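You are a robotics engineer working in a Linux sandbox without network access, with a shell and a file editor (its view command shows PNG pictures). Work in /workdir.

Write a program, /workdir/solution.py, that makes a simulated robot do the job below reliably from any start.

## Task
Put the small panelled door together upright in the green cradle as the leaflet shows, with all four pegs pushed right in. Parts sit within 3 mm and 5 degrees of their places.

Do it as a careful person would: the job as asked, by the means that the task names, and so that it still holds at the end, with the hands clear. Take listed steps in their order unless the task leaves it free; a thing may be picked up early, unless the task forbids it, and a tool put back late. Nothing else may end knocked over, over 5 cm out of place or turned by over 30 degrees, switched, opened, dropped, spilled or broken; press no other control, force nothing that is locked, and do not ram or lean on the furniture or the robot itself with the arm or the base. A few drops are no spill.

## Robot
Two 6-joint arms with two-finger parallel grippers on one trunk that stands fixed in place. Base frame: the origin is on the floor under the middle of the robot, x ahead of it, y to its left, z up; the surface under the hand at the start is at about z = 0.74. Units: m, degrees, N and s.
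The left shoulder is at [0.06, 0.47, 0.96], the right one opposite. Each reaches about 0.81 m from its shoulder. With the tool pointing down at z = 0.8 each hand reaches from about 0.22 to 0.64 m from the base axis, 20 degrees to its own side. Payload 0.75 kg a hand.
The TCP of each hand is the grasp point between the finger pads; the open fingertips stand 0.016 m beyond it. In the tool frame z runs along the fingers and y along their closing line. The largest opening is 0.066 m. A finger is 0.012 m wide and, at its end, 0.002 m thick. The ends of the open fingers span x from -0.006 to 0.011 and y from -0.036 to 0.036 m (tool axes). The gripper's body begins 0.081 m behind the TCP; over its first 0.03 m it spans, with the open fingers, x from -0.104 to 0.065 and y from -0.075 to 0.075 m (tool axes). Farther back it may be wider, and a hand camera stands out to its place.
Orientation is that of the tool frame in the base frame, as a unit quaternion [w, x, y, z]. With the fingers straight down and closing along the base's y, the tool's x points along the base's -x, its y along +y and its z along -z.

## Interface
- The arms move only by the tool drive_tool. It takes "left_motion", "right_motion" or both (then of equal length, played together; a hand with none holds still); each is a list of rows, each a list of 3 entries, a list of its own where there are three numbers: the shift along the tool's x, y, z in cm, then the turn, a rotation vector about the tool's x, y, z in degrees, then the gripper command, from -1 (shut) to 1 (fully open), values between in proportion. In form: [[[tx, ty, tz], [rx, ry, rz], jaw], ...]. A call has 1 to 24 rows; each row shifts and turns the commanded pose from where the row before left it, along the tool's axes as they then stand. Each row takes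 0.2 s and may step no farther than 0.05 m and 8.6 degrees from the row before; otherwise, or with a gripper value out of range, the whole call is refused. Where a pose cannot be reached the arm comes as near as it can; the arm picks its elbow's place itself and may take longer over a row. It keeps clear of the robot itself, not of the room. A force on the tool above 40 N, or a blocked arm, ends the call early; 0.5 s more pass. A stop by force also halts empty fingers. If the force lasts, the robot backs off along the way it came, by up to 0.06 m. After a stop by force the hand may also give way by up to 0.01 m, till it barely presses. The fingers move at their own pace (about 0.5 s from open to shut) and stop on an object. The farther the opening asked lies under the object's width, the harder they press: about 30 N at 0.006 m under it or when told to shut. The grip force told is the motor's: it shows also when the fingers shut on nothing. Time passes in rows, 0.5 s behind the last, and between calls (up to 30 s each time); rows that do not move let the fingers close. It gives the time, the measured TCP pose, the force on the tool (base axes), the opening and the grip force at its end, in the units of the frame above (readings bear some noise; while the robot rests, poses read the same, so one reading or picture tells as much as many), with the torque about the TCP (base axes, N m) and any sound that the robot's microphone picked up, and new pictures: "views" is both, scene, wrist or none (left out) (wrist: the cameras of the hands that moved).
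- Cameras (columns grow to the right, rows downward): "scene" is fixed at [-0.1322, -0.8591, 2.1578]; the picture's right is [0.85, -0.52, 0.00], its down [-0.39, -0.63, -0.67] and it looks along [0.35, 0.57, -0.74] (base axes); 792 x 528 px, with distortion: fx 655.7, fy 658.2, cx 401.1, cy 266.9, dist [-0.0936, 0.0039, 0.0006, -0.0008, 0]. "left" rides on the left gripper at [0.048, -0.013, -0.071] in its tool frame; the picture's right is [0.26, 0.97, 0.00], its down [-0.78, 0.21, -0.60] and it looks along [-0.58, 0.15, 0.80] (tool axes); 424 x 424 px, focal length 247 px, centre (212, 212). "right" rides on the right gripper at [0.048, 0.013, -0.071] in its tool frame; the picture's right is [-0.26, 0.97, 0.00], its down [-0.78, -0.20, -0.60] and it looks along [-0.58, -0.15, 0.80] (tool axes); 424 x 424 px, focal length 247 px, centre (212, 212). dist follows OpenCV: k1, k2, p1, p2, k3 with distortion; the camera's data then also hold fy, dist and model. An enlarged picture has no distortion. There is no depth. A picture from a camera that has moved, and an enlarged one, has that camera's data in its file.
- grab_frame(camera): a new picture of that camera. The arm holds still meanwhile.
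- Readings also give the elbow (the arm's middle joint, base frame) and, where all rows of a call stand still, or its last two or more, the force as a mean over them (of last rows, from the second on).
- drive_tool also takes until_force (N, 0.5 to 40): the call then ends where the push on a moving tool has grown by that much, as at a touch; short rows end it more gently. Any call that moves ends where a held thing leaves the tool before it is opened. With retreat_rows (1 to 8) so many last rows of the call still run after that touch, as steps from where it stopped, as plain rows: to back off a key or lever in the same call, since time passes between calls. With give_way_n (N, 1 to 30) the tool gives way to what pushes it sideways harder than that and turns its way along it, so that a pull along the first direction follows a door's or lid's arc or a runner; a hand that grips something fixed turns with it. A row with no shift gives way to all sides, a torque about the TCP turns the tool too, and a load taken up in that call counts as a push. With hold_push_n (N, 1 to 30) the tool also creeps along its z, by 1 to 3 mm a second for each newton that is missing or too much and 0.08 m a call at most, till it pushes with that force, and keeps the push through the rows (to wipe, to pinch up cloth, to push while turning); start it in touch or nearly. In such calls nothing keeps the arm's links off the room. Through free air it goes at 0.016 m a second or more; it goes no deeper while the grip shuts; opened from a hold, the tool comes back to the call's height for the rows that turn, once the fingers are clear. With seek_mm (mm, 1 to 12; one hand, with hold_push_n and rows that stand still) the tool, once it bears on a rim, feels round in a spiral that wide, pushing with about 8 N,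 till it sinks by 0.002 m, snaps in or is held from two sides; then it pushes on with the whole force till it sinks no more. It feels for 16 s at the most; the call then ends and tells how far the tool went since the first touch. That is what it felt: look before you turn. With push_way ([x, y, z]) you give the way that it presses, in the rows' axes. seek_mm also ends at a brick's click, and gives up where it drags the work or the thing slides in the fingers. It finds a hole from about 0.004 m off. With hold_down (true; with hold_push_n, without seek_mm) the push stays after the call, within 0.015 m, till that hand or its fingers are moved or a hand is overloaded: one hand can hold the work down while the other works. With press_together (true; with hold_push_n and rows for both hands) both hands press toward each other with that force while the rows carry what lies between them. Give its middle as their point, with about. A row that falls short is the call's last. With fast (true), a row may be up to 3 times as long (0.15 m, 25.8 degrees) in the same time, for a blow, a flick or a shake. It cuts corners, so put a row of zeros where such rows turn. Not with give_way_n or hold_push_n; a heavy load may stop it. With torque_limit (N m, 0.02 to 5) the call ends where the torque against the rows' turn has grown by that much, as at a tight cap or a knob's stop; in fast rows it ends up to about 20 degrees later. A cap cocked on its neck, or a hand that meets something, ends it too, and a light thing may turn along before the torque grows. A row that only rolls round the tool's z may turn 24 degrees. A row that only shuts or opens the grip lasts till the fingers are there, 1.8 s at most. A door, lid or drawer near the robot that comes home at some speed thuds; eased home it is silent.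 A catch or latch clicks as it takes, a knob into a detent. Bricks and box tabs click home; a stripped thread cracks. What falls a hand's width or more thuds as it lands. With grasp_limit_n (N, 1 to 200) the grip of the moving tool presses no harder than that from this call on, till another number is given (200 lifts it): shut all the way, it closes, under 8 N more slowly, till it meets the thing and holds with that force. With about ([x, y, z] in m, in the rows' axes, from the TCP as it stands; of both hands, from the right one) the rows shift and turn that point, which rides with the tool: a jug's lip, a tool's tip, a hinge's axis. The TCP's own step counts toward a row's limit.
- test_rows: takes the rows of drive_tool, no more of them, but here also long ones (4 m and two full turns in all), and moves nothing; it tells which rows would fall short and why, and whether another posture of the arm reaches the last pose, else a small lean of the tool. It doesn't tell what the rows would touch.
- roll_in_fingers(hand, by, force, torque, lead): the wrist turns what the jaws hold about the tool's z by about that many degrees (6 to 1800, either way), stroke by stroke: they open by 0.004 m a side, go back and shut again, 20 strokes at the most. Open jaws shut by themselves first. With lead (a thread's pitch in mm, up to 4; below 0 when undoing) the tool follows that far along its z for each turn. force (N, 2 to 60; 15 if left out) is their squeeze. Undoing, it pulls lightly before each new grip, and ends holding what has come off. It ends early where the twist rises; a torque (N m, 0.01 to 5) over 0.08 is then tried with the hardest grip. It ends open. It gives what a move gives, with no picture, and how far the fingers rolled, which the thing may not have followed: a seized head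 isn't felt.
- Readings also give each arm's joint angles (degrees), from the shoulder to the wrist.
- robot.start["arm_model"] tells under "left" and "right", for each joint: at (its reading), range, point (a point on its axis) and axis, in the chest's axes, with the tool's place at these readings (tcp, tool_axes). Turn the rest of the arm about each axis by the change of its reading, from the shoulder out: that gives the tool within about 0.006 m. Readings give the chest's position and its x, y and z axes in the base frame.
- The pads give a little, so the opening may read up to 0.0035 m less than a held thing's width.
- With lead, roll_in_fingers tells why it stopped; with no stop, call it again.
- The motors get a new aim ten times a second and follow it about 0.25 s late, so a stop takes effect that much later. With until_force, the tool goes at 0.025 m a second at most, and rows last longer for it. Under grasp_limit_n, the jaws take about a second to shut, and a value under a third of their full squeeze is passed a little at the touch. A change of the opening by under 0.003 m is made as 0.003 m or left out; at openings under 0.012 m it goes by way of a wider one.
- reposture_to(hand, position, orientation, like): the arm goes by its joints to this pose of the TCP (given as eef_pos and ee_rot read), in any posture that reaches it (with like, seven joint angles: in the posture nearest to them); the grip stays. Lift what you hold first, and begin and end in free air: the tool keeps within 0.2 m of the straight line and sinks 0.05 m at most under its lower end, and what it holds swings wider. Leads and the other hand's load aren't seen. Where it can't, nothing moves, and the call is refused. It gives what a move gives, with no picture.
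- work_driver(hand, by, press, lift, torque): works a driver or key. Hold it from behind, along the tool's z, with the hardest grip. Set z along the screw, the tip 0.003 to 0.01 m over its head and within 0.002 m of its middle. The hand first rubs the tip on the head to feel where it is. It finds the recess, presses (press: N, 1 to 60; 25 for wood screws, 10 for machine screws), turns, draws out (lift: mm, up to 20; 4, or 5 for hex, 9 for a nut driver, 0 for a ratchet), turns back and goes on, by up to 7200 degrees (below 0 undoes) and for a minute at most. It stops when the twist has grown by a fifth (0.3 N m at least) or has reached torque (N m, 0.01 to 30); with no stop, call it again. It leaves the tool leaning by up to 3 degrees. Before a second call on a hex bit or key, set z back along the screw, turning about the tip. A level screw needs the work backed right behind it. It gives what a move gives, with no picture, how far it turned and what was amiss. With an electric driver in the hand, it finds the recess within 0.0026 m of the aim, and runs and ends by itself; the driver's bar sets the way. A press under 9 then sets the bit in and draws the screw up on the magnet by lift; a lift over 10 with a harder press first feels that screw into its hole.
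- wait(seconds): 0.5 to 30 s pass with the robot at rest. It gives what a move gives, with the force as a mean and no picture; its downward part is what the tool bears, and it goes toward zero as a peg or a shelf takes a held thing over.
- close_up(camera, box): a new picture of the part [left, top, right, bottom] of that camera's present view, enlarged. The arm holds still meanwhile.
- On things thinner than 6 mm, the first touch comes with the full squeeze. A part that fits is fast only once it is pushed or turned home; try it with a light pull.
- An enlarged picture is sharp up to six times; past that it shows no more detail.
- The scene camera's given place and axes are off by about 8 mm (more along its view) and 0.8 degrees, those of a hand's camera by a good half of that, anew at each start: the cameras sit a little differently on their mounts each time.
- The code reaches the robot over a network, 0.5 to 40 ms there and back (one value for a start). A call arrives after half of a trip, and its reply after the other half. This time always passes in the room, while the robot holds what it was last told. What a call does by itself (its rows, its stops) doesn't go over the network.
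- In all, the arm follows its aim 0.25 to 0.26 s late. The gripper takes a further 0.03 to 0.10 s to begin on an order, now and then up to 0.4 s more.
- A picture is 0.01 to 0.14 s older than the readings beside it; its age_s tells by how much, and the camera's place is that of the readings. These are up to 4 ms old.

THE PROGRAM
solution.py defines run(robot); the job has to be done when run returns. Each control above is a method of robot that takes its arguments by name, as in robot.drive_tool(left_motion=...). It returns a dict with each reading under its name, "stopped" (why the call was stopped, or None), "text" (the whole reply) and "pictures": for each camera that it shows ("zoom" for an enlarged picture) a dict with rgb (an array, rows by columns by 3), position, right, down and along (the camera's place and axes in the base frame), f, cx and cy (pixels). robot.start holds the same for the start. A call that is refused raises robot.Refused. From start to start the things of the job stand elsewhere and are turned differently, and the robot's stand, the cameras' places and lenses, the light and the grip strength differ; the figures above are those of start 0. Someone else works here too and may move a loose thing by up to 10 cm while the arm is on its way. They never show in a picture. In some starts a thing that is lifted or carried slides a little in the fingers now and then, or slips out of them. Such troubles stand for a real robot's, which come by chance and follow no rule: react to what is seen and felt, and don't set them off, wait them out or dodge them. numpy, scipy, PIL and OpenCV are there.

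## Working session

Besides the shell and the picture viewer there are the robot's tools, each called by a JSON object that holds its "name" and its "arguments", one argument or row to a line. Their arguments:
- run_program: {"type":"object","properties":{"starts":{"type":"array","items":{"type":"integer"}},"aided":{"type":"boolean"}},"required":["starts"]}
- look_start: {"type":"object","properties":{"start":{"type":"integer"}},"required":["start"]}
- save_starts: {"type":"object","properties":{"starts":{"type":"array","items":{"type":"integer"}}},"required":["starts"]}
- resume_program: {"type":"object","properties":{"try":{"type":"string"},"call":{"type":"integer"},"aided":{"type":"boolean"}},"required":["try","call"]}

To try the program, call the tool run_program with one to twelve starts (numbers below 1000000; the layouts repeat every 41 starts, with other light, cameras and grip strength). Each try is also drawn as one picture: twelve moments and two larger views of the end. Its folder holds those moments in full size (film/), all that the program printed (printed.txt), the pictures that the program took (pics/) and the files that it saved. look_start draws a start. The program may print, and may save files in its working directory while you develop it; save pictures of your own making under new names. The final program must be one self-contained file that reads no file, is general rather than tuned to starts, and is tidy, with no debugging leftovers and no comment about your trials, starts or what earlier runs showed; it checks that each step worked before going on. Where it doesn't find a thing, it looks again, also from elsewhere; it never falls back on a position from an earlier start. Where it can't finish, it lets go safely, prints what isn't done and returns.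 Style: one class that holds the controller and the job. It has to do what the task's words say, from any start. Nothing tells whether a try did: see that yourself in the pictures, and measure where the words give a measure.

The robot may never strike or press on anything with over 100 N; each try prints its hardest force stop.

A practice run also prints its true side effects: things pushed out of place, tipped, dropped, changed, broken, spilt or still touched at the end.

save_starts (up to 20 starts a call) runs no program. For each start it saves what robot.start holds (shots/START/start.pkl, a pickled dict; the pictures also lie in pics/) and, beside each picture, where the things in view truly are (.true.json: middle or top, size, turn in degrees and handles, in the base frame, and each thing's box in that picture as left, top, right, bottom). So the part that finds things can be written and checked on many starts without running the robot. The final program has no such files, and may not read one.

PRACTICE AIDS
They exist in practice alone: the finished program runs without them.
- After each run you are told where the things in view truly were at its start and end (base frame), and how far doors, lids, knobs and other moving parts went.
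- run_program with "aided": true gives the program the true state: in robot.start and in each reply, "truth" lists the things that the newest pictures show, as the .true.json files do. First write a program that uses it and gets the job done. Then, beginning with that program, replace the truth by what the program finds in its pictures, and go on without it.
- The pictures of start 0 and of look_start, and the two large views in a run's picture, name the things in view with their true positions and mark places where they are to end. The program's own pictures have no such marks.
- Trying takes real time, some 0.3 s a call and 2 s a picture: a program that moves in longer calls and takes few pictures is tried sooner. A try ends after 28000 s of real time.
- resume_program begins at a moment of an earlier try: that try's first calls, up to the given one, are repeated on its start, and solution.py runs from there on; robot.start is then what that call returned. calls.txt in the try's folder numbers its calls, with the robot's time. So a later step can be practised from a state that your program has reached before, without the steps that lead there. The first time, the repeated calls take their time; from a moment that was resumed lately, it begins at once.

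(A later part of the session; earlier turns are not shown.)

```bash
cd /workdir/dev; cat src/c_vis.py src/d_ctl.py
```

```text
# ---------------------------------------------------------------- pictures

WRIST_FOCUS, WRIST_SIZE = 246.9, 424


def view_of(picture):
    """A picture without distortion, its logarithm, and the camera's reported pose in the base frame."""
    rgb, f = picture['rgb'], picture['f']
    centre = np.array([picture['cx'], picture['cy']]) - 0.5
    if picture.get('dist') is not None:
        given, wanted = (np.array([[f, 0, centre[0]], [0, fy, centre[1]], [0, 0, 1]]) for fy in (picture['fy'], f))
        rgb = cv2.undistort(rgb, given, np.array(picture['dist'], float), None, wanted)
    axes = Rotation.from_matrix(np.array([picture['right'], picture['down'], picture['along']]).T).as_matrix()
    return Bag(rgb=rgb, image=cv2.GaussianBlur(np.log(rgb.astype(np.float32) + 20), (0, 0), 0.7), f=f, centre=centre,
               size=np.array(rgb.shape[1::-1]), reported=pose_of(axes, np.array(picture['position']) * 1000),
               maps={}, mask=1, toll=0)


def project(view, points):
    """The pixels of points given in the camera's frame."""
    return view.centre + view.f * points[..., :2] / np.maximum(points[..., 2:], 1e-3)


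def image_normals(points, directions):
    along = unit(directions[..., :2] * points[..., 2:] - points[..., :2] * directions[..., 2:])
    return np.stack([-along[..., 1], along[..., 0]], -1)


def outline(view, shape, pose, step):
    """Points every step pixels along a shape's edges, for its pose in the camera's frame.

    Gives them with their directions in the shape's own frame, and the number of each one's edge.
    """
    edges, eye = [shape.edges], inv(pose)[:3, 3]
    for low, high, radius in shape.rods:
        side = radius * unit(np.array([-eye[1], eye[0], 0]))
        edges.append([[sign * side + [0, 0, z] for z in (low, high)] for sign in (1, -1)])
    edges = np.concatenate(edges)
    seen = apply(pose, edges)
    first, last = np.zeros(len(edges)), np.ones(len(edges))
    for border in ([view.f, 0, view.centre[0] - 3], [-view.f, 0, view.size[0] - 4 - view.centre[0]],
                   [0, view.f, view.centre[1] - 3], [0, -view.f, view.size[1] - 4 - view.centre[1]]):
        a, b = (seen @ border).T
        cross = a / np.where(a == b, 1e-9, a - b)
        first = np.where(a < 0, np.maximum(first, np.where(b < 0, 2, cross)), first)
        last = np.where((b < 0) & (a >= 0), np.minimum(last, cross), last)
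    start, end = (seen[:, 0] + t[:, None] * (seen[:, 1] - seen[:, 0]) for t in (first, last))
    length = norm(project(view, start) - project(view, end)) * (last > first)
    counts = (length / step + np.arange(len(edges)) * 0.618 % 0.9).astype(int)
    number = np.repeat(np.arange(len(edges)), counts)
    share = (np.arange(len(number)) - (np.cumsum(counts) - counts)[number] + 0.5) / counts[number]
    share = share * start[number, 2] / (share * start[number, 2] + (1 - share) * end[number, 2])
    directions = edges[number, 1] - edges[number, 0]
    share = first[number] + share * (last - first)[number]
    return edges[number, 0] + share[:, None] * directions, unit(directions), number


def find_edges(view, pixels, normals, radii):
    """How far along its normal the likeliest edge lies from each pixel, and whether there is one."""
    reach = int(np.ceil(radii.max()))
    steps = np.arange(-reach - 2, reach + 3)
    line = pixels[:, None] + steps[:, None] * normals[:, None]
    colour = 0
    for aside in range(-2, 3):
        spots = (line + aside * normals[:, None, ::-1] * [1, -1]).astype(np.float32)
        colour = colour + cv2.remap(view.image, spots[..., 0], spots[..., 1], cv2.INTER_LINEAR,
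                                    borderMode=cv2.BORDER_REPLICATE)
    slope = norm(colour[:, 2:] - colour[:, :-2]) / 10
    before, here, after, steps = slope[:, :-2], slope[:, 1:-1], slope[:, 2:], steps[2:-2]
    peaks = (here >= before) & (here > after) & (here > 0.02) & (abs(steps) <= radii[:, None] + 0.5)
    merit = peaks * np.sqrt(np.minimum(here, 0.3)) * np.exp(-0.5 * (steps / (0.6 * radii[:, None])) ** 2)
    best = (np.arange(len(merit)), merit.argmax(1))
    between = 0.5 * (before[best] - after[best]) / np.minimum(before[best] - 2 * here[best] + after[best], -1e-9)
    return steps[best[1]] + between, merit[best] > 0


def edge_maps(view, blur):
    """For eight directions, how much more of an edge there is near each pixel than is usual around it.

    Edges count only within the view's mask, and there they must exceed its toll.
    """
    if blur not in view.maps:
        dx, dy = (cv2.Sobel(view.image, cv2.CV_32F, *order) / 8 for order in ((1, 0), (0, 1)))
        slopes = [norm(dx * np.cos(a) + dy * np.sin(a)).astype(np.float32) for a in np.arange(8) * np.pi / 8]
        maps = []
        for k, slope in enumerate(slopes):
            edge = np.clip(slope - slopes[k - 4] - 0.005, 0, 0.06) / 0.06 * view.mask
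            edge = cv2.GaussianBlur(cv2.dilate(edge, np.ones((2 * int(blur / 2) + 1,) * 2)), (0, 0), blur * 0.7)
            maps.append(np.pad(edge - (0.5 * cv2.blur(edge, (31, 31)) + view.toll) * view.mask, 1))
        view.maps[blur] = np.array(maps)
    return view.maps[blur]


def match(view, points, directions, poses, blur):
    """How well edge points fit the picture for each of many poses in the camera's frame."""
    maps, scores = edge_maps(view, blur), []
    points, directions = points.astype(np.float32), directions.astype(np.float32)
    for some in np.array_split(poses.astype(np.float32), 1 + len(poses) * len(points) // 300000):
        axes = some[:, :3, :3].transpose(0, 2, 1)
        seen, ahead = points @ axes + some[:, None, :3, 3], directions @ axes
        along = ahead[..., :2] * seen[..., 2:] - seen[..., :2] * ahead[..., 2:]
        way = np.rint(np.arctan2(along[..., 0], -along[..., 1]) * 8 / np.pi).astype(int) % 8
        pixels = np.clip(project(view, seen) + 1.5, 0, view.size + 1).astype(int)
        scores.append(maps[way, pixels[..., 1], pixels[..., 0]].mean(1))
    return np.concatenate(scores)


def hunt(view, points, directions, place, spread, random, count=3000):
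    """The twist, of about the covariance spread, at which place(twists) makes the edge points fit best."""
    keep = random.permutation(len(points))[:250]
    points, directions, root = points[keep], directions[keep], np.linalg.cholesky(spread)
    draws = random.normal(size=(count, 6)) * random.uniform(0.3, 1.5, (count, 1))
    moved = project(view, apply(place(draws[:100] @ root.T), points)) - project(view, apply(place(np.zeros(6)), points))
    pixels = np.median(norm(moved)) + 0.5
    for blur in [b for b in (8, 4) if b < pixels / 2.5] + [2, 1]:
        scores = match(view, points, directions, place(draws @ root.T), blur) - 0.001 * norm(draws) ** 2
        best = draws[np.argsort(-scores)[:40]]
        scatter = random.normal(size=(40, count // 60, 6)) * min(0.5, 0.8 * blur / pixels)
        draws = np.concatenate([best, (best[:, None] + scatter).reshape(-1, 6)])
    return best[0] @ root.T


# ---------------------------------------------------------------- the robot

TABLE_HEIGHT = 740.0
POINTING_DOWN = turn(Y, 180)
ROBOT_STAND = box(-400, 160, -700, 700, 0, 850)
MODEL_DOUBT = np.concatenate([six(25, 1.2), np.full(6, 3.0), six(3, 0.25)])
BACK_OFF, TAKING_SPARE, LEAVING_SPARE = 36.0, 5.0, 3.0
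HANDOVER_COST, DETOUR_COST = 2.0, 40.0
SURE_MARGIN = 40.0
ROW_UNITS = six(10, 1)
JOINT_SETS = np.array(list(itertools.product((0, 1), repeat=6))[1:])

# What each joint's aim must lie beyond its place, in degrees: a constant, a share of the gravity
# torque, and the same two for the friction against its way of moving. These are learnt as it moves.
SLACK = np.array([[0, 0, 0.25, 0], [0.1, -0.2, 0.35, 0.06], [-0.2, -0.09, 0.3, 0.06],
                  [0, -0.8, 0.17, 0], [0, -0.65, 0.12, 0], [0, -0.5, 0.18, 0]])
SLACK_DOUBT = np.array([[0.1, 0.01, 0.08, 0.01], [0.2, 0.05, 0.12, 0.02], [0.2, 0.06, 0.1, 0.03],
                        [0.1, 0.3, 0.06, 0.05], [0.1, 0.2, 0.05, 0.05], [0.1, 0.3, 0.08, 0.05]])
SOFTNESS = np.array([1.33, 0.216, 0.25, 5.5, 1.55, 5.5])
TREMOR, TREMOR_LENGTH = six(0.55, 0.09), 4.5


class DoorBuilder:
    """Sees the kit, drives the two arms and does the job."""

    def __init__(self, robot):
        self.robot = robot
        self.random = np.random.default_rng(0)
        self.base, self.touched, self.mates, self.spots = np.eye(4), False, (), ()
        self.parts = [Bag(kind=kind, shape=SHAPES[kind], pose=shift(x, y), rack=shift(x, y), arm=None, lost=False,
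                          fitted=kind == 'cradle', support=None) for kind, x, y in [('board', 0, 0)] + KIT_PLACES]
        doubts = [six(1e-3, 1e-4) if part.kind == 'board' else
                  six((1.5, 1.5, 0.05), (0.03, 0.03, 0.6)) if 'rail' in part.kind else
                  six((0.4, 0.4, 0.05), (0.02, 0.02, 0.15)) if part.kind == 'cradle' else
                  six((0.4, 0.4, 0.1), 0.5) for part in self.parts]
        self.spread = np.diag(np.concatenate(doubts) ** 2)
        for number, part in enumerate(self.parts):
            part.number, part.slots = number, slice(6 * number, 6 * number + 6)
        self.arms = []
        for name, side in (('left', 1), ('right', -1)):
            shoulder = np.add(robot.start['chest position'], robot.start['arm_model'][name]['point'][1]) * 1000
            self.arms.append(Bag(
                name=name, side=side, signs=np.array([-side, 1, 1, -side, 1, -side]), shoulder=shift(*shoulder),
                mount=camera_mount(side), model=np.zeros(18), spread=np.diag(MODEL_DOUBT ** 2), sightings=[],
                slack=SLACK.copy(), drift=np.zeros(6), slack_spread=np.eye(4) * SLACK_DOUBT[:, None] ** 2,
                jaw=FULL_OPENING, part=None, grip=None, width=0, in_step=False, views=[]))
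        self.read(robot.start)
        for arm in self.arms:
            arm.aim, arm.command = arm.q, forward(arm.q)

    # ------------------------------------------------------------ where the arms are

    def read(self, reply):
        """Takes in the readings; the finer tool pose sharpens the rounded joint angles."""
        for arm in self.arms:
            q = np.array(reply[arm.name + '_joint angles'])[[0, 1, 3, 4, 5, 6]] * arm.signs
            rotation = Rotation.from_quat(np.roll(reply[arm.name + '_ee_rot'], -1)).as_matrix()
            told = inv(arm.shoulder) @ pose_of(rotation, np.array(reply[arm.name + '_eef_pos']) * 1000)
            weights = 1 / six(0.04, 0.035)
            system = np.vstack([jacobian(q) * weights[:, None], np.eye(6) / 0.03])
            misfit = np.concatenate([self.error(forward(q), told) * weights, np.zeros(6)])
            arm.q = q + np.linalg.lstsq(system, misfit, rcond=None)[0]
            arm.opening = reply[arm.name + '_grip_width'] * 1000
            if arm.part:
                arm.part.pose = self.tool(arm) @ arm.grip
        return reply

    @staticmethod
    def error(pose, goal, point=ORIGIN):
        """The shift of a point and the turn, in the common axes, that lead from a pose to a goal."""
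        return np.concatenate([apply(goal, point) - apply(pose, point), twist_of(goal @ inv(pose))[3:]])

    def other(self, arm):
        return self.arms[arm is self.arms[0]]

    def root(self, arm, model=None):
        return self.base @ arm.shoulder @ motion((arm.model if model is None else model)[:6])

    def tool(self, arm, q=None, model=None):
        """The true tool pose, by the arm's learnt base pose and joint offsets."""
        model = arm.model if model is None else model
        return self.root(arm, model) @ forward((arm.q if q is None else q) + model[6:12])

    def lens(self, arm, model=None):
        return arm.mount @ motion((arm.model if model is None else model)[12:])

    def joints(self, arm, tool):
        return inverse(inv(self.root(arm)) @ tool) - arm.model[6:12]

    def headroom(self, arm, tool):
        """The least distance of any joint from its limit at a tool pose; below 0 it is out of reach."""
        q = self.joints(arm, tool)
        room = np.minimum(q - JOINT_LOW, JOINT_HIGH - q)
        room[..., 2] = np.minimum(room[..., 2], room[..., 2] + arm.model[8])
        return room.min(-1)

    def calibrate(self, arm):
        """Fits the arm's base pose, joint offsets and camera mount to all its sightings of the board."""
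        q, seen, weights = (np.array(column) for column in zip(*arm.sightings))

        def misfit(model):
            cameras = self.tool(arm, q, model) @ self.lens(arm, model)
            return (weights @ twist_of(inv(seen) @ cameras)[..., None])[..., 0]

        trust = np.ones(len(q))
        for _ in range(4):
            now = misfit(arm.model)
            slopes = np.stack([misfit(arm.model + step) - now for step in np.diag(MODEL_DOUBT * 1e-4)], -1) * 1e4
            system = (slopes * trust[:, None, None]).reshape(-1, 18)
            spread = np.linalg.inv(system.T @ system + np.eye(18))
            change = -spread @ (system.T @ (now * trust[:, None]).ravel() + arm.model / MODEL_DOUBT)
            arm.model = arm.model + change * MODEL_DOUBT
            trust = 1 / np.sqrt(1 + (misfit(arm.model) ** 2).sum(1) / 20)
        arm.spread = spread * np.outer(MODEL_DOUBT, MODEL_DOUBT)

    # ------------------------------------------------------------ driving

    @staticmethod
    def tremor(q):
        """How much the motors' aims scatter, in degrees for each joint."""
        return norm(np.linalg.pinv(jacobian(q)) * TREMOR)

    def slack_terms(self, arm, q, way):
        torque = gravity(q, WEIGHTS[arm.part.kind] if arm.part else 0)
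        way = way * np.maximum(0.15, 1 - self.tremor(q) * [0, 1.1, 1.3, 0, 0, 0])
        return np.stack(np.broadcast_arrays(1, torque, way, way * abs(torque)), -1)

    def aim_for(self, arm, q, way):
        """The aim under which joints that move in the given ways (-1, 0 or 1) come to rest at q."""
        return q + (self.slack_terms(arm, q, way) * arm.slack).sum(-1) + arm.drift

    def learn_slack(self, arm, aim, way):
        """Updates the slack of the joints that were pulled along by an aim."""
        terms, noise = self.slack_terms(arm, arm.q, way), 0.08 ** 2 + self.tremor(arm.q) ** 2
        surprise = np.clip(aim - self.aim_for(arm, arm.q, way), -0.6, 0.6)
        for joint in np.flatnonzero(way):
            spread = arm.slack_spread[joint] + np.diag([0.01, 0, 0.005, 0]) ** 2
            gain = spread @ terms[joint] / (terms[joint] @ spread @ terms[joint] + noise[joint])
            arm.slack[joint] += gain * surprise[joint]
            arm.slack_spread[joint] = spread - np.outer(gain, terms[joint] @ spread)
            arm.drift[joint] += 0.6 * surprise[joint]

    def mind_the_grips(self):
        """Ends the step if a hand has lost its part."""
        for arm in self.arms:
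            if arm.part and arm.opening < arm.width - 4.5:
                part, arm.part = arm.part, None
                part.arm, part.lost = None, True
                raise Setback(f'the {part.kind} slipped out of the fingers')

    def send(self, arm, aims):
        """Plays joint aims as rows; tells whether they all ran."""
        chain = [arm.aim]
        for aim in aims:
            step = twist_of(inv(forward(chain[-1])) @ forward(aim))
            count = int(max(norm(step[:3]) / 44, np.degrees(norm(step[3:])) / 7.8)) + 1
            chain.extend(np.linspace(chain[-1], aim, count + 1)[1:])
        rows, arm.aim = [], chain[-1]
        for pose in forward(np.array(chain[1:])):
            step = np.round(twist_of(inv(arm.command) @ pose) / ROW_UNITS, 2)
            arm.command = arm.command @ motion(step * ROW_UNITS)
            rows.append([step[:3].tolist(), step[3:].tolist(), round(2 * arm.jaw / FULL_OPENING - 1, 2)])
        while rows:
            reply = self.read(self.robot.drive_tool(**{arm.name + '_motion': rows[:24]}))
            if reply['stopped'] or 'short' in reply['text']:
                arm.aim, arm.command, arm.in_step = arm.q, forward(arm.q), False
                break
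            rows = rows[24:]
        self.mind_the_grips()
        return not rows

    def follow(self, arm, path, pace, touching=False):
        """Leads the arm through joint angles at pace mm a row and leaves it resting without strain."""
        start, points = arm.q, [arm.q]
        for goal in path:
            step = twist_of(inv(forward(points[-1])) @ forward(goal))
            length = max(norm(step[:3]), 230 * norm(step[3:]), 0.4 * abs((goal - points[-1]) * JOINT_LEVER).max())
            points.extend(np.linspace(points[-1], goal, int(length / pace) + 2)[1:])
        if pace > 6:
            points[-1:] = [points[-2] + share * (points[-1] - points[-2]) for share in (0.65, 0.9, 1)]
        points = np.array(points)
        steps = np.diff(points, axis=0)
        ways = np.sign(steps) * (abs(steps) > 0.002)
        arm.drift *= np.exp(-(1 + norm(steps * JOINT_LEVER).sum()) / TREMOR_LENGTH)
        aims = self.aim_for(arm, points, np.vstack([ways[:1], ways]))
        done = self.send(arm, [*aims, aims[-1], aims[-1], aims[-1] if touching else self.aim_for(arm, points[-1], 0)])
        travel = norm((arm.q - start) * JOINT_LEVER)
        self.touched |= touching
        if arm.part:
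            self.loosen([arm.part], six(min(0.3, 0.04 + travel / 300), min(0.08, 0.01 + travel / 1000)), self.tool(arm))
        if done and not touching:
            self.learn_slack(arm, aims[-1], ways[-1] * ((points[-1] - start) * ways[-1] > 0))
        return done

    def line(self, arm, start, goal, point=ORIGIN):
        """Joint angles that take a point of the hand straight from one tool pose to another."""
        step = self.error(start, goal, point)
        shares = np.linspace(0, 1, int(norm(step[:3]) / 12 + norm(step[3:]) * 15) + 2)[1:, None]
        about = apply(start, point)
        return self.joints(arm, shift(*about) @ motion(shares * step) @ shift(*-about) @ start)

    def glide(self, arm, goal, pace=5.0, point=ORIGIN, touching=False):
        return self.follow(arm, self.line(arm, self.tool(arm), goal, point), pace, touching)

    def slopes(self, arm, point):
        """The twist of a point of the hand, in the common axes, per degree of each joint."""
        return np.kron(np.eye(2), self.root(arm)[:3, :3]) @ jacobian(arm.q + arm.model[6:12], point)

    def nudge(self, arm, goal, tolerance, point, touching=False):
        """Moves the fewest and finest joints that bring a point of the hand to a goal close by."""
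        error = self.error(self.tool(arm), goal, point) / tolerance
        slopes = self.slopes(arm, point) / tolerance[:, None] * JOINT_SETS[:, None]
        squares = slopes.transpose(0, 2, 1) @ slopes
        nudges = np.linalg.solve(squares + 0.1 * np.eye(6), (error @ slopes)[..., None])
        left = ((error - (slopes @ nudges)[..., 0]) ** 2).sum(1) + 0.03 ** 2 * np.trace(squares, axis1=1, axis2=2)
        return self.follow(arm, [arm.q + nudges[left.argmin(), :, 0]], 1.5, touching)

    def settle(self, arm, goal, tolerance, point=ORIGIN, rounds=4, touching=False):
        """Nudges the arm until a point of the hand is within tolerance of a goal; tells whether it is."""
        for remaining in range(rounds, -1, -1):
            if abs(self.error(self.tool(arm), goal, point) / tolerance).max() < 1:
                return True
            if not remaining or not self.nudge(arm, goal, tolerance, point, touching):
                return False

    def set_jaw(self, arm, opening):
        opening = float(np.clip(opening, 0, FULL_OPENING))
        if opening != arm.jaw:
            arm.jaw = opening
            self.send(arm, [arm.aim] * 4)

    def get_in_step(self, arm, q):
        """Goes to joint angles by naming the pose outright, after which the robot's aim is known."""
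        pose = arm.shoulder @ forward(q)
        with contextlib.suppress(self.robot.Refused):
            reply = self.read(self.robot.reposture_to(
                hand=arm.name, position=(pose[:3, 3] / 1000).tolist(), like=np.insert(q * arm.signs, 2, 0).tolist(),
                orientation=np.roll(Rotation.from_matrix(pose[:3, :3]).as_quat(), 1).tolist()))
            arm.in_step = not reply['stopped']
            arm.aim = q if arm.in_step else arm.q
            arm.command = forward(arm.aim)

    # ------------------------------------------------------------ finding a way

    def body(self, arm, q=None, opening=None, loaded=True):
        """The blocks of the hand, the arm's links and the part it holds, for any stack of joint angles."""
        frames = self.root(arm) @ links((arm.q if q is None else q) + arm.model[6:12])
        hand = hand_blocks(arm.side, arm.opening if opening is None else opening)
        blocks = [apply(frames[..., 5, :, :], hand),
                  apply(frames[..., 2, :, :], [box(-36, 36, -42, 42, -40, FOREARM + 25)]),
                  apply(frames[..., 1, :, :], [box(-70, 40, -45, 45, 0, UPPER_ARM)])]
        if arm.part and loaded:
            blocks.append(apply(frames[..., 5, :, :] @ arm.grip, arm.part.shape.hull))
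        return np.concatenate(blocks, -3)

    def things(self, without=()):
        """The blocks of the room and of all parts that no hand holds."""
        blocks = [apply(part.pose, part.shape.hull) for part in self.parts
                  if not part.arm and not part.lost and not any(part is item for item in without)]
        return np.concatenate([ROOM, apply(self.base, [ROBOT_STAND]), *blocks])

    def route(self, arm, goal, margin, count):
        """Joint angles that lead to a goal clear of everything and keep a held part over the board, or None.

        Two trees grow from the ends toward count random places until they meet.
        """
        fixed = np.concatenate([self.things(), self.body(self.other(arm))])
        ends = np.array([arm.q, goal])
        at_ends = clearance(self.body(arm, ends), fixed, margin)

        def length(a, b):
            return norm((a - b) * JOINT_LEVER)

        def depth(q):
            return apply(self.tool(arm, q) @ arm.grip, arm.part.shape.middle)[:, X] if arm.part else np.zeros(len(q))

        def free(q):
            needed = np.minimum(margin, (at_ends + 0.08 * np.maximum(length(q[:, None], ends) - 25, 0)).min(1)) - 1.5
            return ((clearance(self.body(arm, q), fixed, margin) >= np.maximum(needed, min(0.3, *at_ends)))
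                    & (depth(q) > min(-150, *depth(ends)) - 600 / margin))

        def between(a, b):
            return np.linspace(a, b, int(length(a, b) / 14) + 3)[1:-1]

        def passable(a, b):
            q = between(a, b)
            return free(q[np.linspace(0, len(q) - 1, 7).astype(int)[1:-1]]).all() and free(q).all()

        def straightened(way):
            farthest = next(k for k in range(len(way) - 1, 0, -1) if k == 1 or passable(way[0], way[k]))
            return way[:1] + (straightened(way[farthest:]) if farthest < len(way) - 1 else way[-1:])

        if passable(*ends):
            return [goal]
        share = np.clip(self.random.uniform(-0.7, 1.7, (count, 1)), 0, 1)
        lengths = self.random.uniform(40, 240, (2, count)) * (self.random.random((2, count)) < [[0.85], [0.5]])
        offsets = self.random.uniform((-1, -0.5, -0.1), (0.2, 0.5, 1), (count, 3)).T * lengths[0]
        tools = shift(*offsets) @ self.tool(arm, arm.q + share * (goal - arm.q)) @ shift(z=-lengths[1] / 2)
        places = np.clip(self.joints(arm, tools), JOINT_LOW + [0, 0, 5, 0, 0, 0], JOINT_HIGH)
        trees, found = [[[end]] for end in ends], []
        for place in places[free(places)]:
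            branches = []
            for tree in trees:
                branch = min(tree, key=lambda nodes: length(nodes[-1], place) + 25 * len(nodes))
                q = between(branch[-1], place)
                reached = np.argmin(np.append(free(q), False))
                if reached == len(q):
                    branches.append(branch + [place])
                    tree.append(branches[-1])
                elif reached > 6:
                    tree.append(branch + [q[reached - 4]])
            if len(branches) == 2:
                found.append(np.array(straightened(branches[0] + branches[1][-2::-1])))
            if len(found) == 4:
                break
        return min(found, key=lambda way: (length(way[1:], way[:-1]) + 150).sum())[1:] if found else None

    def move(self, arm, goal, give_way=True):
        """Takes the arm through free air to joint angles; tells whether it got there."""
        margin = 20 if len(arm.sightings) > 2 else 55
        if not arm.in_step:
            self.get_in_step(arm, self.aim_for(arm, arm.q, 0))
        other = self.other(arm)
        give_way = give_way and not other.part
        in_the_way = clearance(self.body(arm, goal[None]), self.body(other), margin)[0] < margin
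        path = None if in_the_way and give_way else self.route(arm, goal, margin, 150)
        if path is None and give_way:
            self.park(other, False)
        for share, count in ((1, 150), (0.6, 300), (0.4, 800)):
            path = self.route(arm, goal, margin * share, count) if path is None else path
        return path is not None and all(self.follow(arm, [q], 20 if arm.part else 30) for q in path)

    def rest_joints(self, arm):
        return inverse(shift(230, 20 * arm.side, 160) @ POINTING_DOWN)

    def park(self, arm, give_way=True):
        return abs(arm.q - self.rest_joints(arm)).max() < 3 or self.move(arm, self.rest_joints(arm), give_way)
```

```bash
cd /workdir/dev; cat src/e_see.py src/f_start.py
```

```text
    # ------------------------------------------------------------ seeing

    def loosen(self, parts, doubt, about):
        """Adds doubt to the poses of parts, as one twist of the frame about that they all share."""
        carry = np.zeros((len(self.spread), 6))
        for part in parts:
            carry[part.slots] = adjoint(inv(part.pose) @ about)
        self.spread += carry @ np.diag(doubt ** 2) @ carry.T

    def allow_for_play(self):
        """After a touch, the cradle and all in it may have shifted."""
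        door = [part for part in self.parts if part.fitted]
        self.loosen(door, six((0.6, 0.3, 0), (0, 0, 0.12)), door[0].pose)
        self.loosen(door[1:], six(0, (0, 0.3, 0)), door[0].pose @ shift(z=45))
        for part in door[1:]:
            self.loosen([part], PLAY[part.kind], part.pose)
        self.touched = False

    def suspect(self, part):
        """Allows for a part's having slid in the fingers or having been pushed."""
        if part.arm:
            self.loosen([part], six((5, 1, 5), (1.5, 6, 1.5)), self.tool(part.arm) @ shift(*FINGERTIP))
        elif part.kind == 'cradle':
            self.loosen([item for item in self.parts if item.fitted], six((8, 2, 0), (0, 0, 1)), part.pose)
        elif part.fitted:
            self.loosen([part], UPSET[part.kind], part.pose)
        else:
            self.loosen([part], six(3, 2), part.pose @ shift(*part.shape.middle))

    def place_part(self, part, pose, doubt=None):
        """Sets a part's pose; with a doubt about its middle, all that was known of it before is forgotten."""
        part.pose = pose
        if part.arm:
            part.arm.grip = inv(self.tool(part.arm)) @ pose
        if doubt is not None:
            self.spread[part.slots, :] = self.spread[:, part.slots] = 0
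            self.loosen([part], doubt + 1e-4, pose @ shift(*part.shape.middle))

    def relabel(self, part, twin):
        """Describes a part by another frame of its own."""
        carry = adjoint(inv(twin))
        self.spread[part.slots, :] = carry @ self.spread[part.slots, :]
        self.spread[:, part.slots] = self.spread[:, part.slots] @ carry.T
        self.place_part(part, part.pose @ twin)

    def poses(self):
        return np.array([part.pose for part in self.parts])

    def marks(self, view, camera, poses, wanted=None, step=6):
        """The edge points that a camera should see on the parts, each in its part's own frame."""
        present = [part.number for part in self.parts if not part.lost or part.number in (wanted or ())]
        columns = []
        for k in wanted or present:
            points, directions, edge = outline(view, self.parts[k].shape, inv(camera) @ poses[k], step)
            columns.append((points, directions, np.full(len(edge), k), edge + 1000 * k, apply(poses[k], points)))
        points, directions, owner, edge, places = (np.concatenate(column) for column in zip(*columns))
        solids = np.concatenate([apply(poses[k], self.parts[k].shape.blocks) for k in present])
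        seen = ~hidden(camera[:3, 3], places, solids)
        seen[seen] = ~hidden(camera[:3, 3], places[seen], apply(self.base, view.screens), 1.0)
        _, edge, counts = np.unique(edge[seen], return_inverse=True, return_counts=True)
        doubt = np.array([part.shape.doubt for part in self.parts])[owner[seen]]
        return Bag(points=points[seen], directions=directions[seen], places=places[seen], owner=owner[seen],
                   peers=counts[edge], doubt=doubt)

    def prominence(self, eye, poses, marks):
        """How surely each mark should show: an edge between two faces of one part may not."""
        weights = np.ones(len(marks.owner))
        for k in np.unique(marks.owner):
            own, origin = marks.owner == k, apply(inv(poses[k]), eye)
            rays = marks.points[own] - origin
            aside = 0.7 * unit(np.cross(rays, marks.directions[own]))
            on_part = [hidden(origin, origin + 3 * (rays + side), self.parts[k].shape.blocks) for side in (aside, -aside)]
            weights[own] = np.where(on_part[0] & on_part[1], 0.3, 1)
        return weights

    def measure(self, view, camera, first, poses, marks, radius):
        """How far each mark lies from an edge of the picture, and how that changes with every pose."""
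        to_view = inv(camera) @ poses[marks.owner]
        points = np.einsum('nij,nj->ni', to_view[:, :3, :3], marks.points) + to_view[:, :3, 3]
        normals = image_normals(points, np.einsum('nij,nj->ni', to_view[:, :3, :3], marks.directions))
        scale = view.f / points[:, 2]
        radii = np.clip(radius * scale, 1.5 + radius / 2, 14)
        offsets, found = find_edges(view, project(view, points), normals, radii)
        push = np.column_stack([normals, -(normals * points[:, :2]).sum(1) / points[:, 2]]) * scale[:, None]
        own = np.einsum('ni,nij->nj', push, to_view[:, :3, :3])
        slopes = np.zeros((len(points), len(poses) + 1, 6))
        slopes[np.arange(len(points)), marks.owner] = np.column_stack([own, np.cross(marks.points, own)])
        to_first = inv(first) @ camera
        push = push @ to_first[:3, :3].T
        slopes[:, -1] = -np.column_stack([push, np.cross(apply(to_first, points), push)])
        shared = 0.15 ** 2 + (marks.doubt * scale) ** 2
        return (slopes.reshape(len(points), -1), offsets, found / (0.35 ** 2 + marks.peers * shared),
                np.sqrt((0.25 * radii) ** 2 + 3 * shared), marks.owner)

    def first_guess(self, views, turns, camera, doubt):
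        """Twists for all parts and the camera that bring the doubtful ones near what the pictures show."""
        poses, change = self.poses(), np.zeros((len(self.parts) + 1, 6))
        if np.sqrt(np.trace(doubt[3:, 3:])) * views[0].f > 3:
            marks = self.marks(views[0], camera @ turns[0], poses)
            if len(marks.owner) > 20:
                directions = np.einsum('nij,nj->ni', poses[marks.owner, :3, :3], marks.directions)
                change[-1] = hunt(views[0], marks.places, directions,
                                  lambda twists: inv(camera @ motion(twists) @ turns[0]), doubt, self.random, 5000)
        for part in self.parts:
            spread = self.spread[part.slots, part.slots]
            if not part.lost and np.diag(spread) @ np.repeat([1, norm(part.shape.hull).max() ** 2 / 3], 3) > 6:
                choices = [(self.marks(view, eye, poses, [part.number], 3), view, eye)
                           for view, eye in zip(views, camera @ motion(change[-1]) @ turns)]
                marks, view, eye = max(choices, key=lambda choice: min(len(choice[0].owner), 120))
                if len(marks.owner) > 20:
                    change[part.number] = hunt(view, marks.points, marks.directions,
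                                               lambda twists: inv(eye) @ part.pose @ motion(twists), spread, self.random)
        return change

    def fit(self, views, camera, doubt):
        """Fits the camera and all parts to pictures taken from one place. Nothing is stored yet.

        The first picture's camera is expected at camera, with the covariance doubt.
        """
        before = np.concatenate([self.poses(), [camera]])
        spread = np.pad(self.spread, (0, 6))
        spread[-6:, -6:] = doubt
        turns = np.array([inv(views[0].reported) @ view.reported for view in views])
        prior, change = np.linalg.inv(spread), self.first_guess(views, turns, camera, doubt)
        for stage, radius in enumerate((3, 2, 1.3, 0.9, 0.6, 0.4)):
            poses = before @ motion(change)
            if stage in (0, 2):
                marks = [self.marks(view, eye, poses[:-1]) for view, eye in zip(views, poses[-1] @ turns)]
            columns = [self.measure(view, eye, poses[-1], poses[:-1], some, radius)
                       for view, eye, some in zip(views, poses[-1] @ turns, marks) if len(some.owner)]
            if not columns:
                return Bag(quality=0, counts=np.zeros(len(self.parts)))
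            slopes, offsets, weights, widths, owner = (np.concatenate(column) for column in zip(*columns))
            step = np.zeros(change.size)
            for _ in range(4):
                trust = weights / (1 + ((offsets - slopes @ step) / widths) ** 2) ** 2
                knowledge = slopes.T @ (slopes * trust[:, None]) + prior
                step = np.linalg.solve(knowledge, slopes.T @ (trust * offsets) - prior @ change.ravel())
            change += step.reshape(-1, 6)
        expected = np.concatenate([self.prominence(poses[-1, :3, 3], poses, some) for some in marks])
        shown = expected * (weights > 0) * (abs(offsets - slopes @ step) < 1.4 * widths)
        counts, shown, expected = (np.bincount(owner, each, len(self.parts)) for each in (None, shown, expected))
        return Bag(poses=before @ motion(change), spread=np.linalg.inv(knowledge), counts=counts,
                   quality=shown.sum() / (expected.sum() + 6), support=shown / (expected + 1e-9))

    def fit_boldly(self, views, result, doubt, parts):
        """Improves a fit by letting those of some parts move far that the pictures don't bear out."""
        weak = [part for part in parts if result.counts[part.number] >= 10 and result.support[part.number] < 0.7]
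        while weak:
            known = self.spread.copy()
            for part in weak:
                self.suspect(part)
            attempt, self.spread = self.fit(views, result.poses[-1], doubt), known
            better = [part for part in weak if attempt.quality > result.quality
                      and attempt.support[part.number] > max(0.55, result.support[part.number] + 0.1)]
            if len(better) == len(weak):
                return attempt
            weak = better
        return result

    def adopt(self, views, result):
        self.spread = result.spread[:-6, :-6].copy()
        for part, pose, support, count in zip(self.parts, result.poses, result.support, result.counts):
            self.place_part(part, pose)
            part.support = support if count >= 10 else None
        self.place_views(views, result.poses[-1])

    @staticmethod
    def place_views(views, camera):
        for view in views:
            view.camera = camera @ inv(views[0].reported) @ view.reported

    def screens(self, name):
        """The blocks of the arms that may hide things from a camera, in the base frame."""
        blocks = [self.body(arm, loaded=False)[:4 if arm.name == name else None] for arm in self.arms]
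        return apply(inv(self.base), np.concatenate(blocks))

    def picture(self, name, window=None):
        if window is None:
            view = view_of(self.robot.grab_frame(camera=name)['pictures'][name])
        else:
            view = view_of(self.robot.close_up(camera=name, box=window)['pictures']['zoom'])
        view.screens = self.screens(name)
        return view

    def look(self, arm, spots=(), field=70, focus=()):
        """Takes a picture and close-ups, field mm across, of spots, and updates all that they show.

        The parts in focus may have moved, the first one also far along its length.
        """
        if self.touched:
            self.allow_for_play()
        camera = self.tool(arm) @ self.lens(arm)
        views = arm.views = [self.picture(arm.name)]
        for spot in apply(inv(camera), np.reshape(spots, (-1, 3))):
            half = int(np.clip(field / 2 * WRIST_FOCUS / spot[2], 36, 150))
            u, v = np.clip(project(views[0], spot), half, WRIST_SIZE - half).astype(int).tolist()
            views.append(self.picture(arm.name, [u - half, v - half, u + half, v + half]))
        self.place_views(views, camera)
        slopes = np.array([twist_of(inv(camera) @ self.tool(arm, model=model) @ self.lens(arm, model))
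                           for model in arm.model + np.diag(MODEL_DOUBT * 1e-4)]).T / (MODEL_DOUBT * 1e-4)
        doubt = slopes @ arm.spread @ slopes.T + np.diag(six(0.5, 0.1) ** 2)
        narrow, wide = (np.diag(six(6, 1.5) * size) ** 2 for size in ((0, 1) if len(arm.sightings) > 5 else (1, 1.5)))
        result = self.fit(views, camera, doubt + narrow)
        if result.quality < 0.8 and (narrow.any() or result.counts[:2].sum() > 100):
            attempt = self.fit(views, camera, doubt + wide)
            result = attempt if attempt.quality > result.quality + 0.04 else result
        result = self.fit_boldly(views, result, doubt, [*focus, self.parts[1]])
        if result.quality < 0.55:
            return False
        known = self.spread.copy()
        self.adopt(views, result)
        slide = self.slide_of(focus[0], views) if focus else 0
        if abs(slide) > 1.5:
            self.spread = known
            self.place_part(focus[0], focus[0].pose @ shift(*slide * focus[0].shape.axis), six(0.8, 0.5))
            result = self.fit(views, result.poses[-1], doubt)
            self.adopt(views, result)
        if result.counts[:2].sum() > 80:
            spread = result.spread[-6:, -6:] + np.diag(six(0.2, 0.04) ** 2)
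            arm.sightings.append((arm.q, result.poses[-1], np.linalg.inv(np.linalg.cholesky(spread))))
            self.calibrate(arm)
        return True

    def sees(self, arm, focus, spots=(), field=70):
        """Looks, and tells whether the pictures bear out the pose of the first part in focus."""
        return self.look(arm, spots, field, focus) and (focus[0].support or 0) > 0.5

    def viewpoint(self, arm, spots, heading, dip, distance=190, roll=None, keep_clear=()):
        """Joint angles from which the hand's camera sees spots, as nearly along a direction as it can, or None."""
        spots, count = np.reshape(spots, (-1, 3)), 2500
        scatter = self.random.normal(size=(3, count)) * self.random.uniform(0.2, 1.6, count)
        headings, dips = heading + 25 * scatter[0], np.clip(dip + 20 * scatter[1], -10, 89)
        distances, rolls = distance * np.exp(0.4 * abs(scatter[2]) - 0.1), self.random.uniform(-180, 180, count)
        cameras = (shift(*spots.mean(0)) @ turn(Z, headings) @ turn(Y, 90 + dips) @ turn(Z, rolls + 90)
                   @ shift(z=-distances) @ turn(X, -self.random.uniform(12, 30, count)))
        tools = cameras @ inv(self.lens(arm))
        q = self.joints(arm, tools)
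        costs = (((headings - heading) * np.cos(np.radians(dip)) / 12) ** 2 + ((dips - dip) / 15) ** 2
                 + (1.73 * distances / distance) ** 2 + norm((q - arm.q) * JOINT_LEVER) / 500
                 + (0 if roll is None else ((rolls - roll) / 15) ** 2))
        reachable = np.flatnonzero(self.headroom(arm, tools) > 2)
        order = reachable[np.argsort(costs[reachable])]
        others = np.concatenate([self.things(), self.body(self.other(arm))])
        fixed, margin = np.concatenate([others, *keep_clear]), 22 if len(arm.sightings) > 2 else 55
        for some in np.array_split(order, len(order) // 40 + 1):
            for k in some[clearance(self.body(arm, q[some]), fixed, margin) >= margin]:
                eye = cameras[k, :3, 3]
                targets = spots + 28 * unit(eye - spots)
                if not hidden(eye, targets, np.concatenate([others, self.body(arm, q[k])[:4]]), 3).any():
                    return q[k]
        return None

    def face(self, arm, spots, heading, dip, distance=190, roll=None, keep_clear=()):
        """Sends an empty hand to look at spots from its own side; tells whether it got there."""
        self.set_jaw(arm, FULL_OPENING)
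        q = self.viewpoint(arm, spots, -heading * arm.side, dip, distance, roll, keep_clear)
        return q is not None and self.move(arm, q)

    # ------------------------------------------------------------ weighing one pose against another

    def unexplained(self, views, part):
        """The views with the edges masked out that belong to anything but one part."""
        others = [item.number for item in self.parts if item is not part and not item.lost]
        results = []
        for view in views:
            mask = np.ones(view.size[::-1], np.float32)
            places = self.marks(view, view.camera, self.poses(), others, 2).places
            u, v = np.clip(np.rint(project(view, apply(inv(view.camera), places))), 0, view.size - 1).astype(int).T
            mask[v, u] = 0
            results.append(Bag(**{**vars(view), 'maps': {}, 'toll': 0.1, 'mask': cv2.erode(mask, np.ones((5, 5)))}))
        return results

    def evidence(self, part, pose, views, slides=None):
        """How strongly views speak for a pose of a part or, by its crosswise edges, for each of some slides."""
        poses = self.poses()
        poses[part.number] = pose
        tries = pose @ shift(*np.outer(part.shape.axis, [0] if slides is None else slides))
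        total = np.zeros(len(tries))
        for view in views:
            marks = self.marks(view, view.camera, poses, [part.number], 3)
            used = (abs(marks.directions @ part.shape.axis) < 0.5) | (slides is None)
            if used.any():
                total += used.sum() * match(view, marks.points[used], marks.directions[used], inv(view.camera) @ tries, 1)
        return total

    def slide_of(self, part, views):
        """How far a part is seen to lie along its length from where it is thought to be."""
        views, coarse, fine = self.unexplained(views, part), np.arange(-28, 29, 4), np.arange(-2, 2, 0.25)
        scores = np.concatenate([self.evidence(part, part.pose @ shift(*slide * part.shape.axis), views, fine)
                                 for slide in coarse])
        slides = (coarse[:, None] + fine).ravel()
        return slides[scores.argmax()] if scores.max() > 1.5 * max(scores[abs(slides) < 1.2].max(), 0) + 6 else 0

    def turn_round(self, part, views, margin):
        """Turns a part's pose end for end or side for side if views speak for that; tells whether they did."""
        views, middle = self.unexplained(views, part), shift(*part.shape.middle)
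        flips = [middle @ flip @ inv(middle) for flip in (np.eye(4), turn(X, 180), turn(Y, 180), turn(Z, 180))]
        scores = np.array([self.evidence(part, part.pose @ flip, views)[0] for flip in flips])
        if part.kind in ('panel', 'muntin', 'peg') or scores.max() <= scores[0] + margin:
            return False
        self.relabel(part, flips[scores.argmax()])
        return True

    # ------------------------------------------------------------ getting to know the place

    def clear_the_view(self):
        """Lifts both hands and takes them to their own sides."""
        for arm in self.arms:
            tool = self.tool(arm)
            self.glide(arm, shift(min(0, 300 - tool[X, 3]), 0, max(0, 1120 - tool[Z, 3])) @ tool, 25)
            self.get_in_step(arm, self.rest_joints(arm))

    def find_board(self, view):
        """Seeks the green cradle in a picture and checks the whole kit around it; tells whether it is there."""
        hue, saturation, value = cv2.split(cv2.cvtColor(cv2.blur(view.rgb, (3, 3)), cv2.COLOR_RGB2HSV))
        green = (hue > 30) & (hue < 95) & (saturation > 35) & (value > 15)
        _, labels, stats, _ = cv2.connectedComponentsWithStats(green.astype(np.uint8))
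        for label in 1 + np.argsort(-stats[1:, cv2.CC_STAT_AREA])[:4]:
            rays = np.column_stack([(np.argwhere(labels == label)[:, ::-1] - view.centre) / view.f,
                                    np.ones(stats[label, cv2.CC_STAT_AREA])]) @ view.reported[:3, :3].T
            eye = view.reported[:3, 3]
            spots = (eye + rays * (TABLE_HEIGHT + 65 - eye[2]) / rays[:, 2:])[:, :2]
            centre, sides, angle = cv2.minAreaRect(spots.astype(np.float32))
            if not 150 < max(sides) < 450:
                continue
            yaw = (angle + (90 if sides[0] > sides[1] else 0) + 90) % 180 - 90
            self.base = inv(shift(*centre, TABLE_HEIGHT + 19) @ turn(Z, yaw))
            camera = self.base @ view.reported
            carry = adjoint(inv(camera))
            result = self.fit([view], camera, carry @ np.diag(six((12, 20, 15), (0.8, 0.8, 4)) ** 2) @ carry.T)
            if result.quality > 0.6:
                found = view.reported @ inv(result.poses[-1])
                sight = found[:3, 3] - eye
                place = eye + sight * (TABLE_HEIGHT + 19 - eye[2]) / sight[2]
                self.base = inv(shift(*place) @ turn(Z, np.degrees(twist_of(found)[5])))
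                return True
        return False

    def locate_kit(self):
        """Finds the board in the scene picture, or else with the hands' cameras."""
        if self.find_board(self.picture('scene')):
            return True
        for arm, heading, dip in itertools.product(self.arms, (-45, -15, -75), (45, 60)):
            camera = shift(200, -80 * arm.side, 260) @ turn(Z, heading * arm.side) @ turn(Y, 105 + dip) @ turn(Z, 90)
            self.get_in_step(arm, inverse(camera @ inv(arm.mount)))
            found = self.find_board(self.picture(arm.name))
            self.get_in_step(arm, self.rest_joints(arm))
            if found:
                return True
        return False

    def survey(self, arm):
        """Looks at the kit from all round until the arm's own errors are known; gives the views."""
        tour = [((-50, 90, 20), 30, 60, 0, 330), ((-30, 150, 50), 0, 40, -30, 300), ((-20, 220, 40), -15, 60, 70, 280),
                ((-50, 60, 20), 40, 75, -90, 240), ((-40, 20, 40), 80, 55, 170, 240), ((0, 60, 60), 80, 25, 20, 220),
                ((-20, 60, 50), 20, 20, 0, 220)]
        views = []
        for number, ((x, y, z), heading, dip, roll, distance) in enumerate(tour * 2):
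            if number >= len(tour) and len(arm.sightings) >= len(tour) - 1:
                break
            if self.face(arm, (x, y * arm.side, z), heading, dip, distance, roll * arm.side) and self.look(arm):
                views += arm.views
        self.park(arm)
        ensure(len(arm.sightings) >= 5, f"the {arm.name} hand's camera can't make out the kit")
        return views

    def shade(self, part, views):
        """How light the upper half of a standing panel looks against the pictures that show it."""
        points, values = apply(part.pose, grid([0], (-12, 0, 12), (80, 100, 120)).T), []
        for view in views:
            seen = apply(inv(view.camera), points)
            pixels = project(view, seen)
            others = np.concatenate([self.things([part]), apply(self.base, view.screens)])
            shown = ((pixels > 0) & (pixels < view.size - 1)).all(1) & ~hidden(view.camera[:3, 3], points, others, 2)
            u, v = np.rint(pixels[shown]).astype(int).T
            values.extend(view.image[v, u].mean(1) - np.median(view.image))
        ensure(values, 'a panel is not in view')
        return np.median(values)

    # ------------------------------------------------------------ finding a part again

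    def examine(self, part, wanted=1, mates=()):
        """Looks closely at a part that no hand holds, from side after side; tells whether it is there."""
        shape, views, shown, missed = part.shape, [], 0, 0
        reach = shape.axis * max(0, shape.size.max() / 2 - 25)
        near = self.arms[int(apply(inv(self.base) @ part.pose, shape.middle)[Y] < 0)]
        for arm, heading in ((near, 55), (self.other(near), 55), (near, 10), (near, 90), (self.other(near), 10)):
            spots = apply(part.pose, shape.middle + np.unique([reach, -reach], axis=0))
            dip = 25 if part.fitted or spots[:, Z].max() > 90 else 50
            if not self.face(arm, spots.mean(0), heading, dip, 150 + 0.3 * shape.size.max()):
                continue
            if self.sees(arm, [part, *mates], spots):
                views += arm.views
                shown += 1
                self.turn_round(part, views, 0 if wanted > 1 else SURE_MARGIN)
            elif part.support is not None:
                missed += 1
            if shown == wanted or missed == 2:
                break
        return shown > 0 and missed < 2

    def resting_poses(self, part, spot, roll, count):
        """Random poses near a spot in which a part lies on what is there or leans against it."""
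        def cells(points):
            return np.moveaxis(np.clip(points[..., :2] / 4 + 200, 0, 399).astype(int), -1, 0)

        heights, shape = np.full((400, 400), -19.0), part.shape
        for block in self.things([part]):
            under = tuple(map(slice, cells(block.min(0) + 3), cells(block.max(0) + 1)))
            heights[under] = np.maximum(heights[under], block[:, Z].max())
        x, y = self.random.normal(spot[:2], 100, (count, 2)).T
        pitch = 75 * self.random.uniform(-1.2, 1, count).clip(0) ** 2
        bank = self.random.normal(0, 20, count) * (self.random.random(count) < 0.15)
        poses = (shift(x, y) @ turn(Z, self.random.uniform(0, 360, count)) @ turn(Y, pitch) @ turn(X, roll + bank)
                 @ lying(shape))
        corners = shape.hull.reshape(-1, 3) - shape.middle
        probes = apply(poses, [shape.middle + corners * (1 - share * shape.axis) for share in (0, 0.5, 1)])
        poses[:, Z, 3] += (heights[tuple(cells(probes))] - probes[..., Z]).max((1, 2))
        return poses

    def climb(self, part, views, typical, batches):
        """Picks from batches of poses, which show a part much as a typical one does, those that fit views best."""
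        shape, to_view = part.shape, inv(views[0].camera) @ typical
        points, directions, _ = outline(views[0], shape, to_view, 2)
        shown = self.random.permutation(np.flatnonzero(~hidden(inv(to_view)[:3, 3], points, shape.blocks)))
        if len(shown) < 10:
            return []

        def scores(poses, blur, count):
            return sum(match(view, points[shown[:count]], directions[shown[:count]], inv(view.camera) @ poses, blur)
                       for view in views)

        coarse, middle = 2 if shape.rods else 4, shift(*shape.middle)
        poses = np.concatenate([batch[np.argsort(-scores(batch, coarse, 36))[:40]] for batch in batches])
        stride = np.append(np.ones(3), 2 / np.sqrt(shape.size @ shape.size - shape.size ** 2))
        for blur, size, keep in ((coarse, coarse, 100), (coarse, 2, 50), (2, 2, 25), (2, 1, 12), (1, 0.6, 4)):
            steps = self.random.normal(size=(len(poses), 10000 // len(poses), 6)) * size * stride
            tries = poses[:, None] @ middle @ motion(steps * np.linspace(0, 1.3, steps.shape[1])[:, None]) @ inv(middle)
            merit = scores(tries.reshape(-1, 4, 4), blur, 90).reshape(len(poses), -1)
            poses = tries[np.arange(len(poses)), merit.argmax(1)][np.argsort(-merit.max(1))[:keep]]
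        return list(poses)

    def likely_poses(self, part, views, spot, anchors):
        """The best few poses for a part that lies near a spot or stands near one of some anchor poses."""
        views, shape, found = self.unexplained(views, part), part.shape, []
        for roll in (0,) if part.kind in ('panel', 'peg') else (0, 90):
            found += self.climb(part, views, shift(*spot) @ turn(X, roll) @ lying(shape),
                                (self.resting_poses(part, spot, roll, 40000) for _ in range(8)))
        for anchor in anchors:
            steps = self.random.normal(size=(3, 10000, 6)) * six((3, 20, 20), (12, 4, 4)) * [[[0.05]], [[0.3]], [[1]]]
            found += self.climb(part, views, anchor, anchor @ motion(steps))
        merit = [self.evidence(part, pose, views)[0] for pose in found]
        best = []
        for k in np.argsort(merit)[::-1]:
            if merit[k] > 0.06 * shape.size.max() * len(views) and all(
                    norm(apply(found[k], shape.middle) - apply(pose, shape.middle)) > 20 for pose in best):
                best.append(found[k])
        return best[:2]

    def find(self, part, seat):
        """Seeks a part that is not where it was, first near there and then all over the table."""
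        part.lost, part.fitted, self.touched = True, False, True
        last = apply(part.pose, part.shape.middle)
        for spot in SEARCH_SPOTS[np.argsort(norm((SEARCH_SPOTS - last)[:, :2] * (1.5, 1)))]:
            views = []
            for arm in self.arms:
                self.park(self.other(arm))
                for heading in (5, 80):
                    if self.face(arm, spot, heading, 60, 270):
                        self.look(arm)
                        views += arm.views
            for pose in self.likely_poses(part, views, spot, [part.rack, seat]) if views else ():
                part.lost = False
                self.place_part(part, pose, six(2, np.degrees(4 / part.shape.size.max())))
                if self.examine(part, 2):
                    return
                part.lost = True
        raise Setback(f'the {part.kind} is nowhere to be seen')
```

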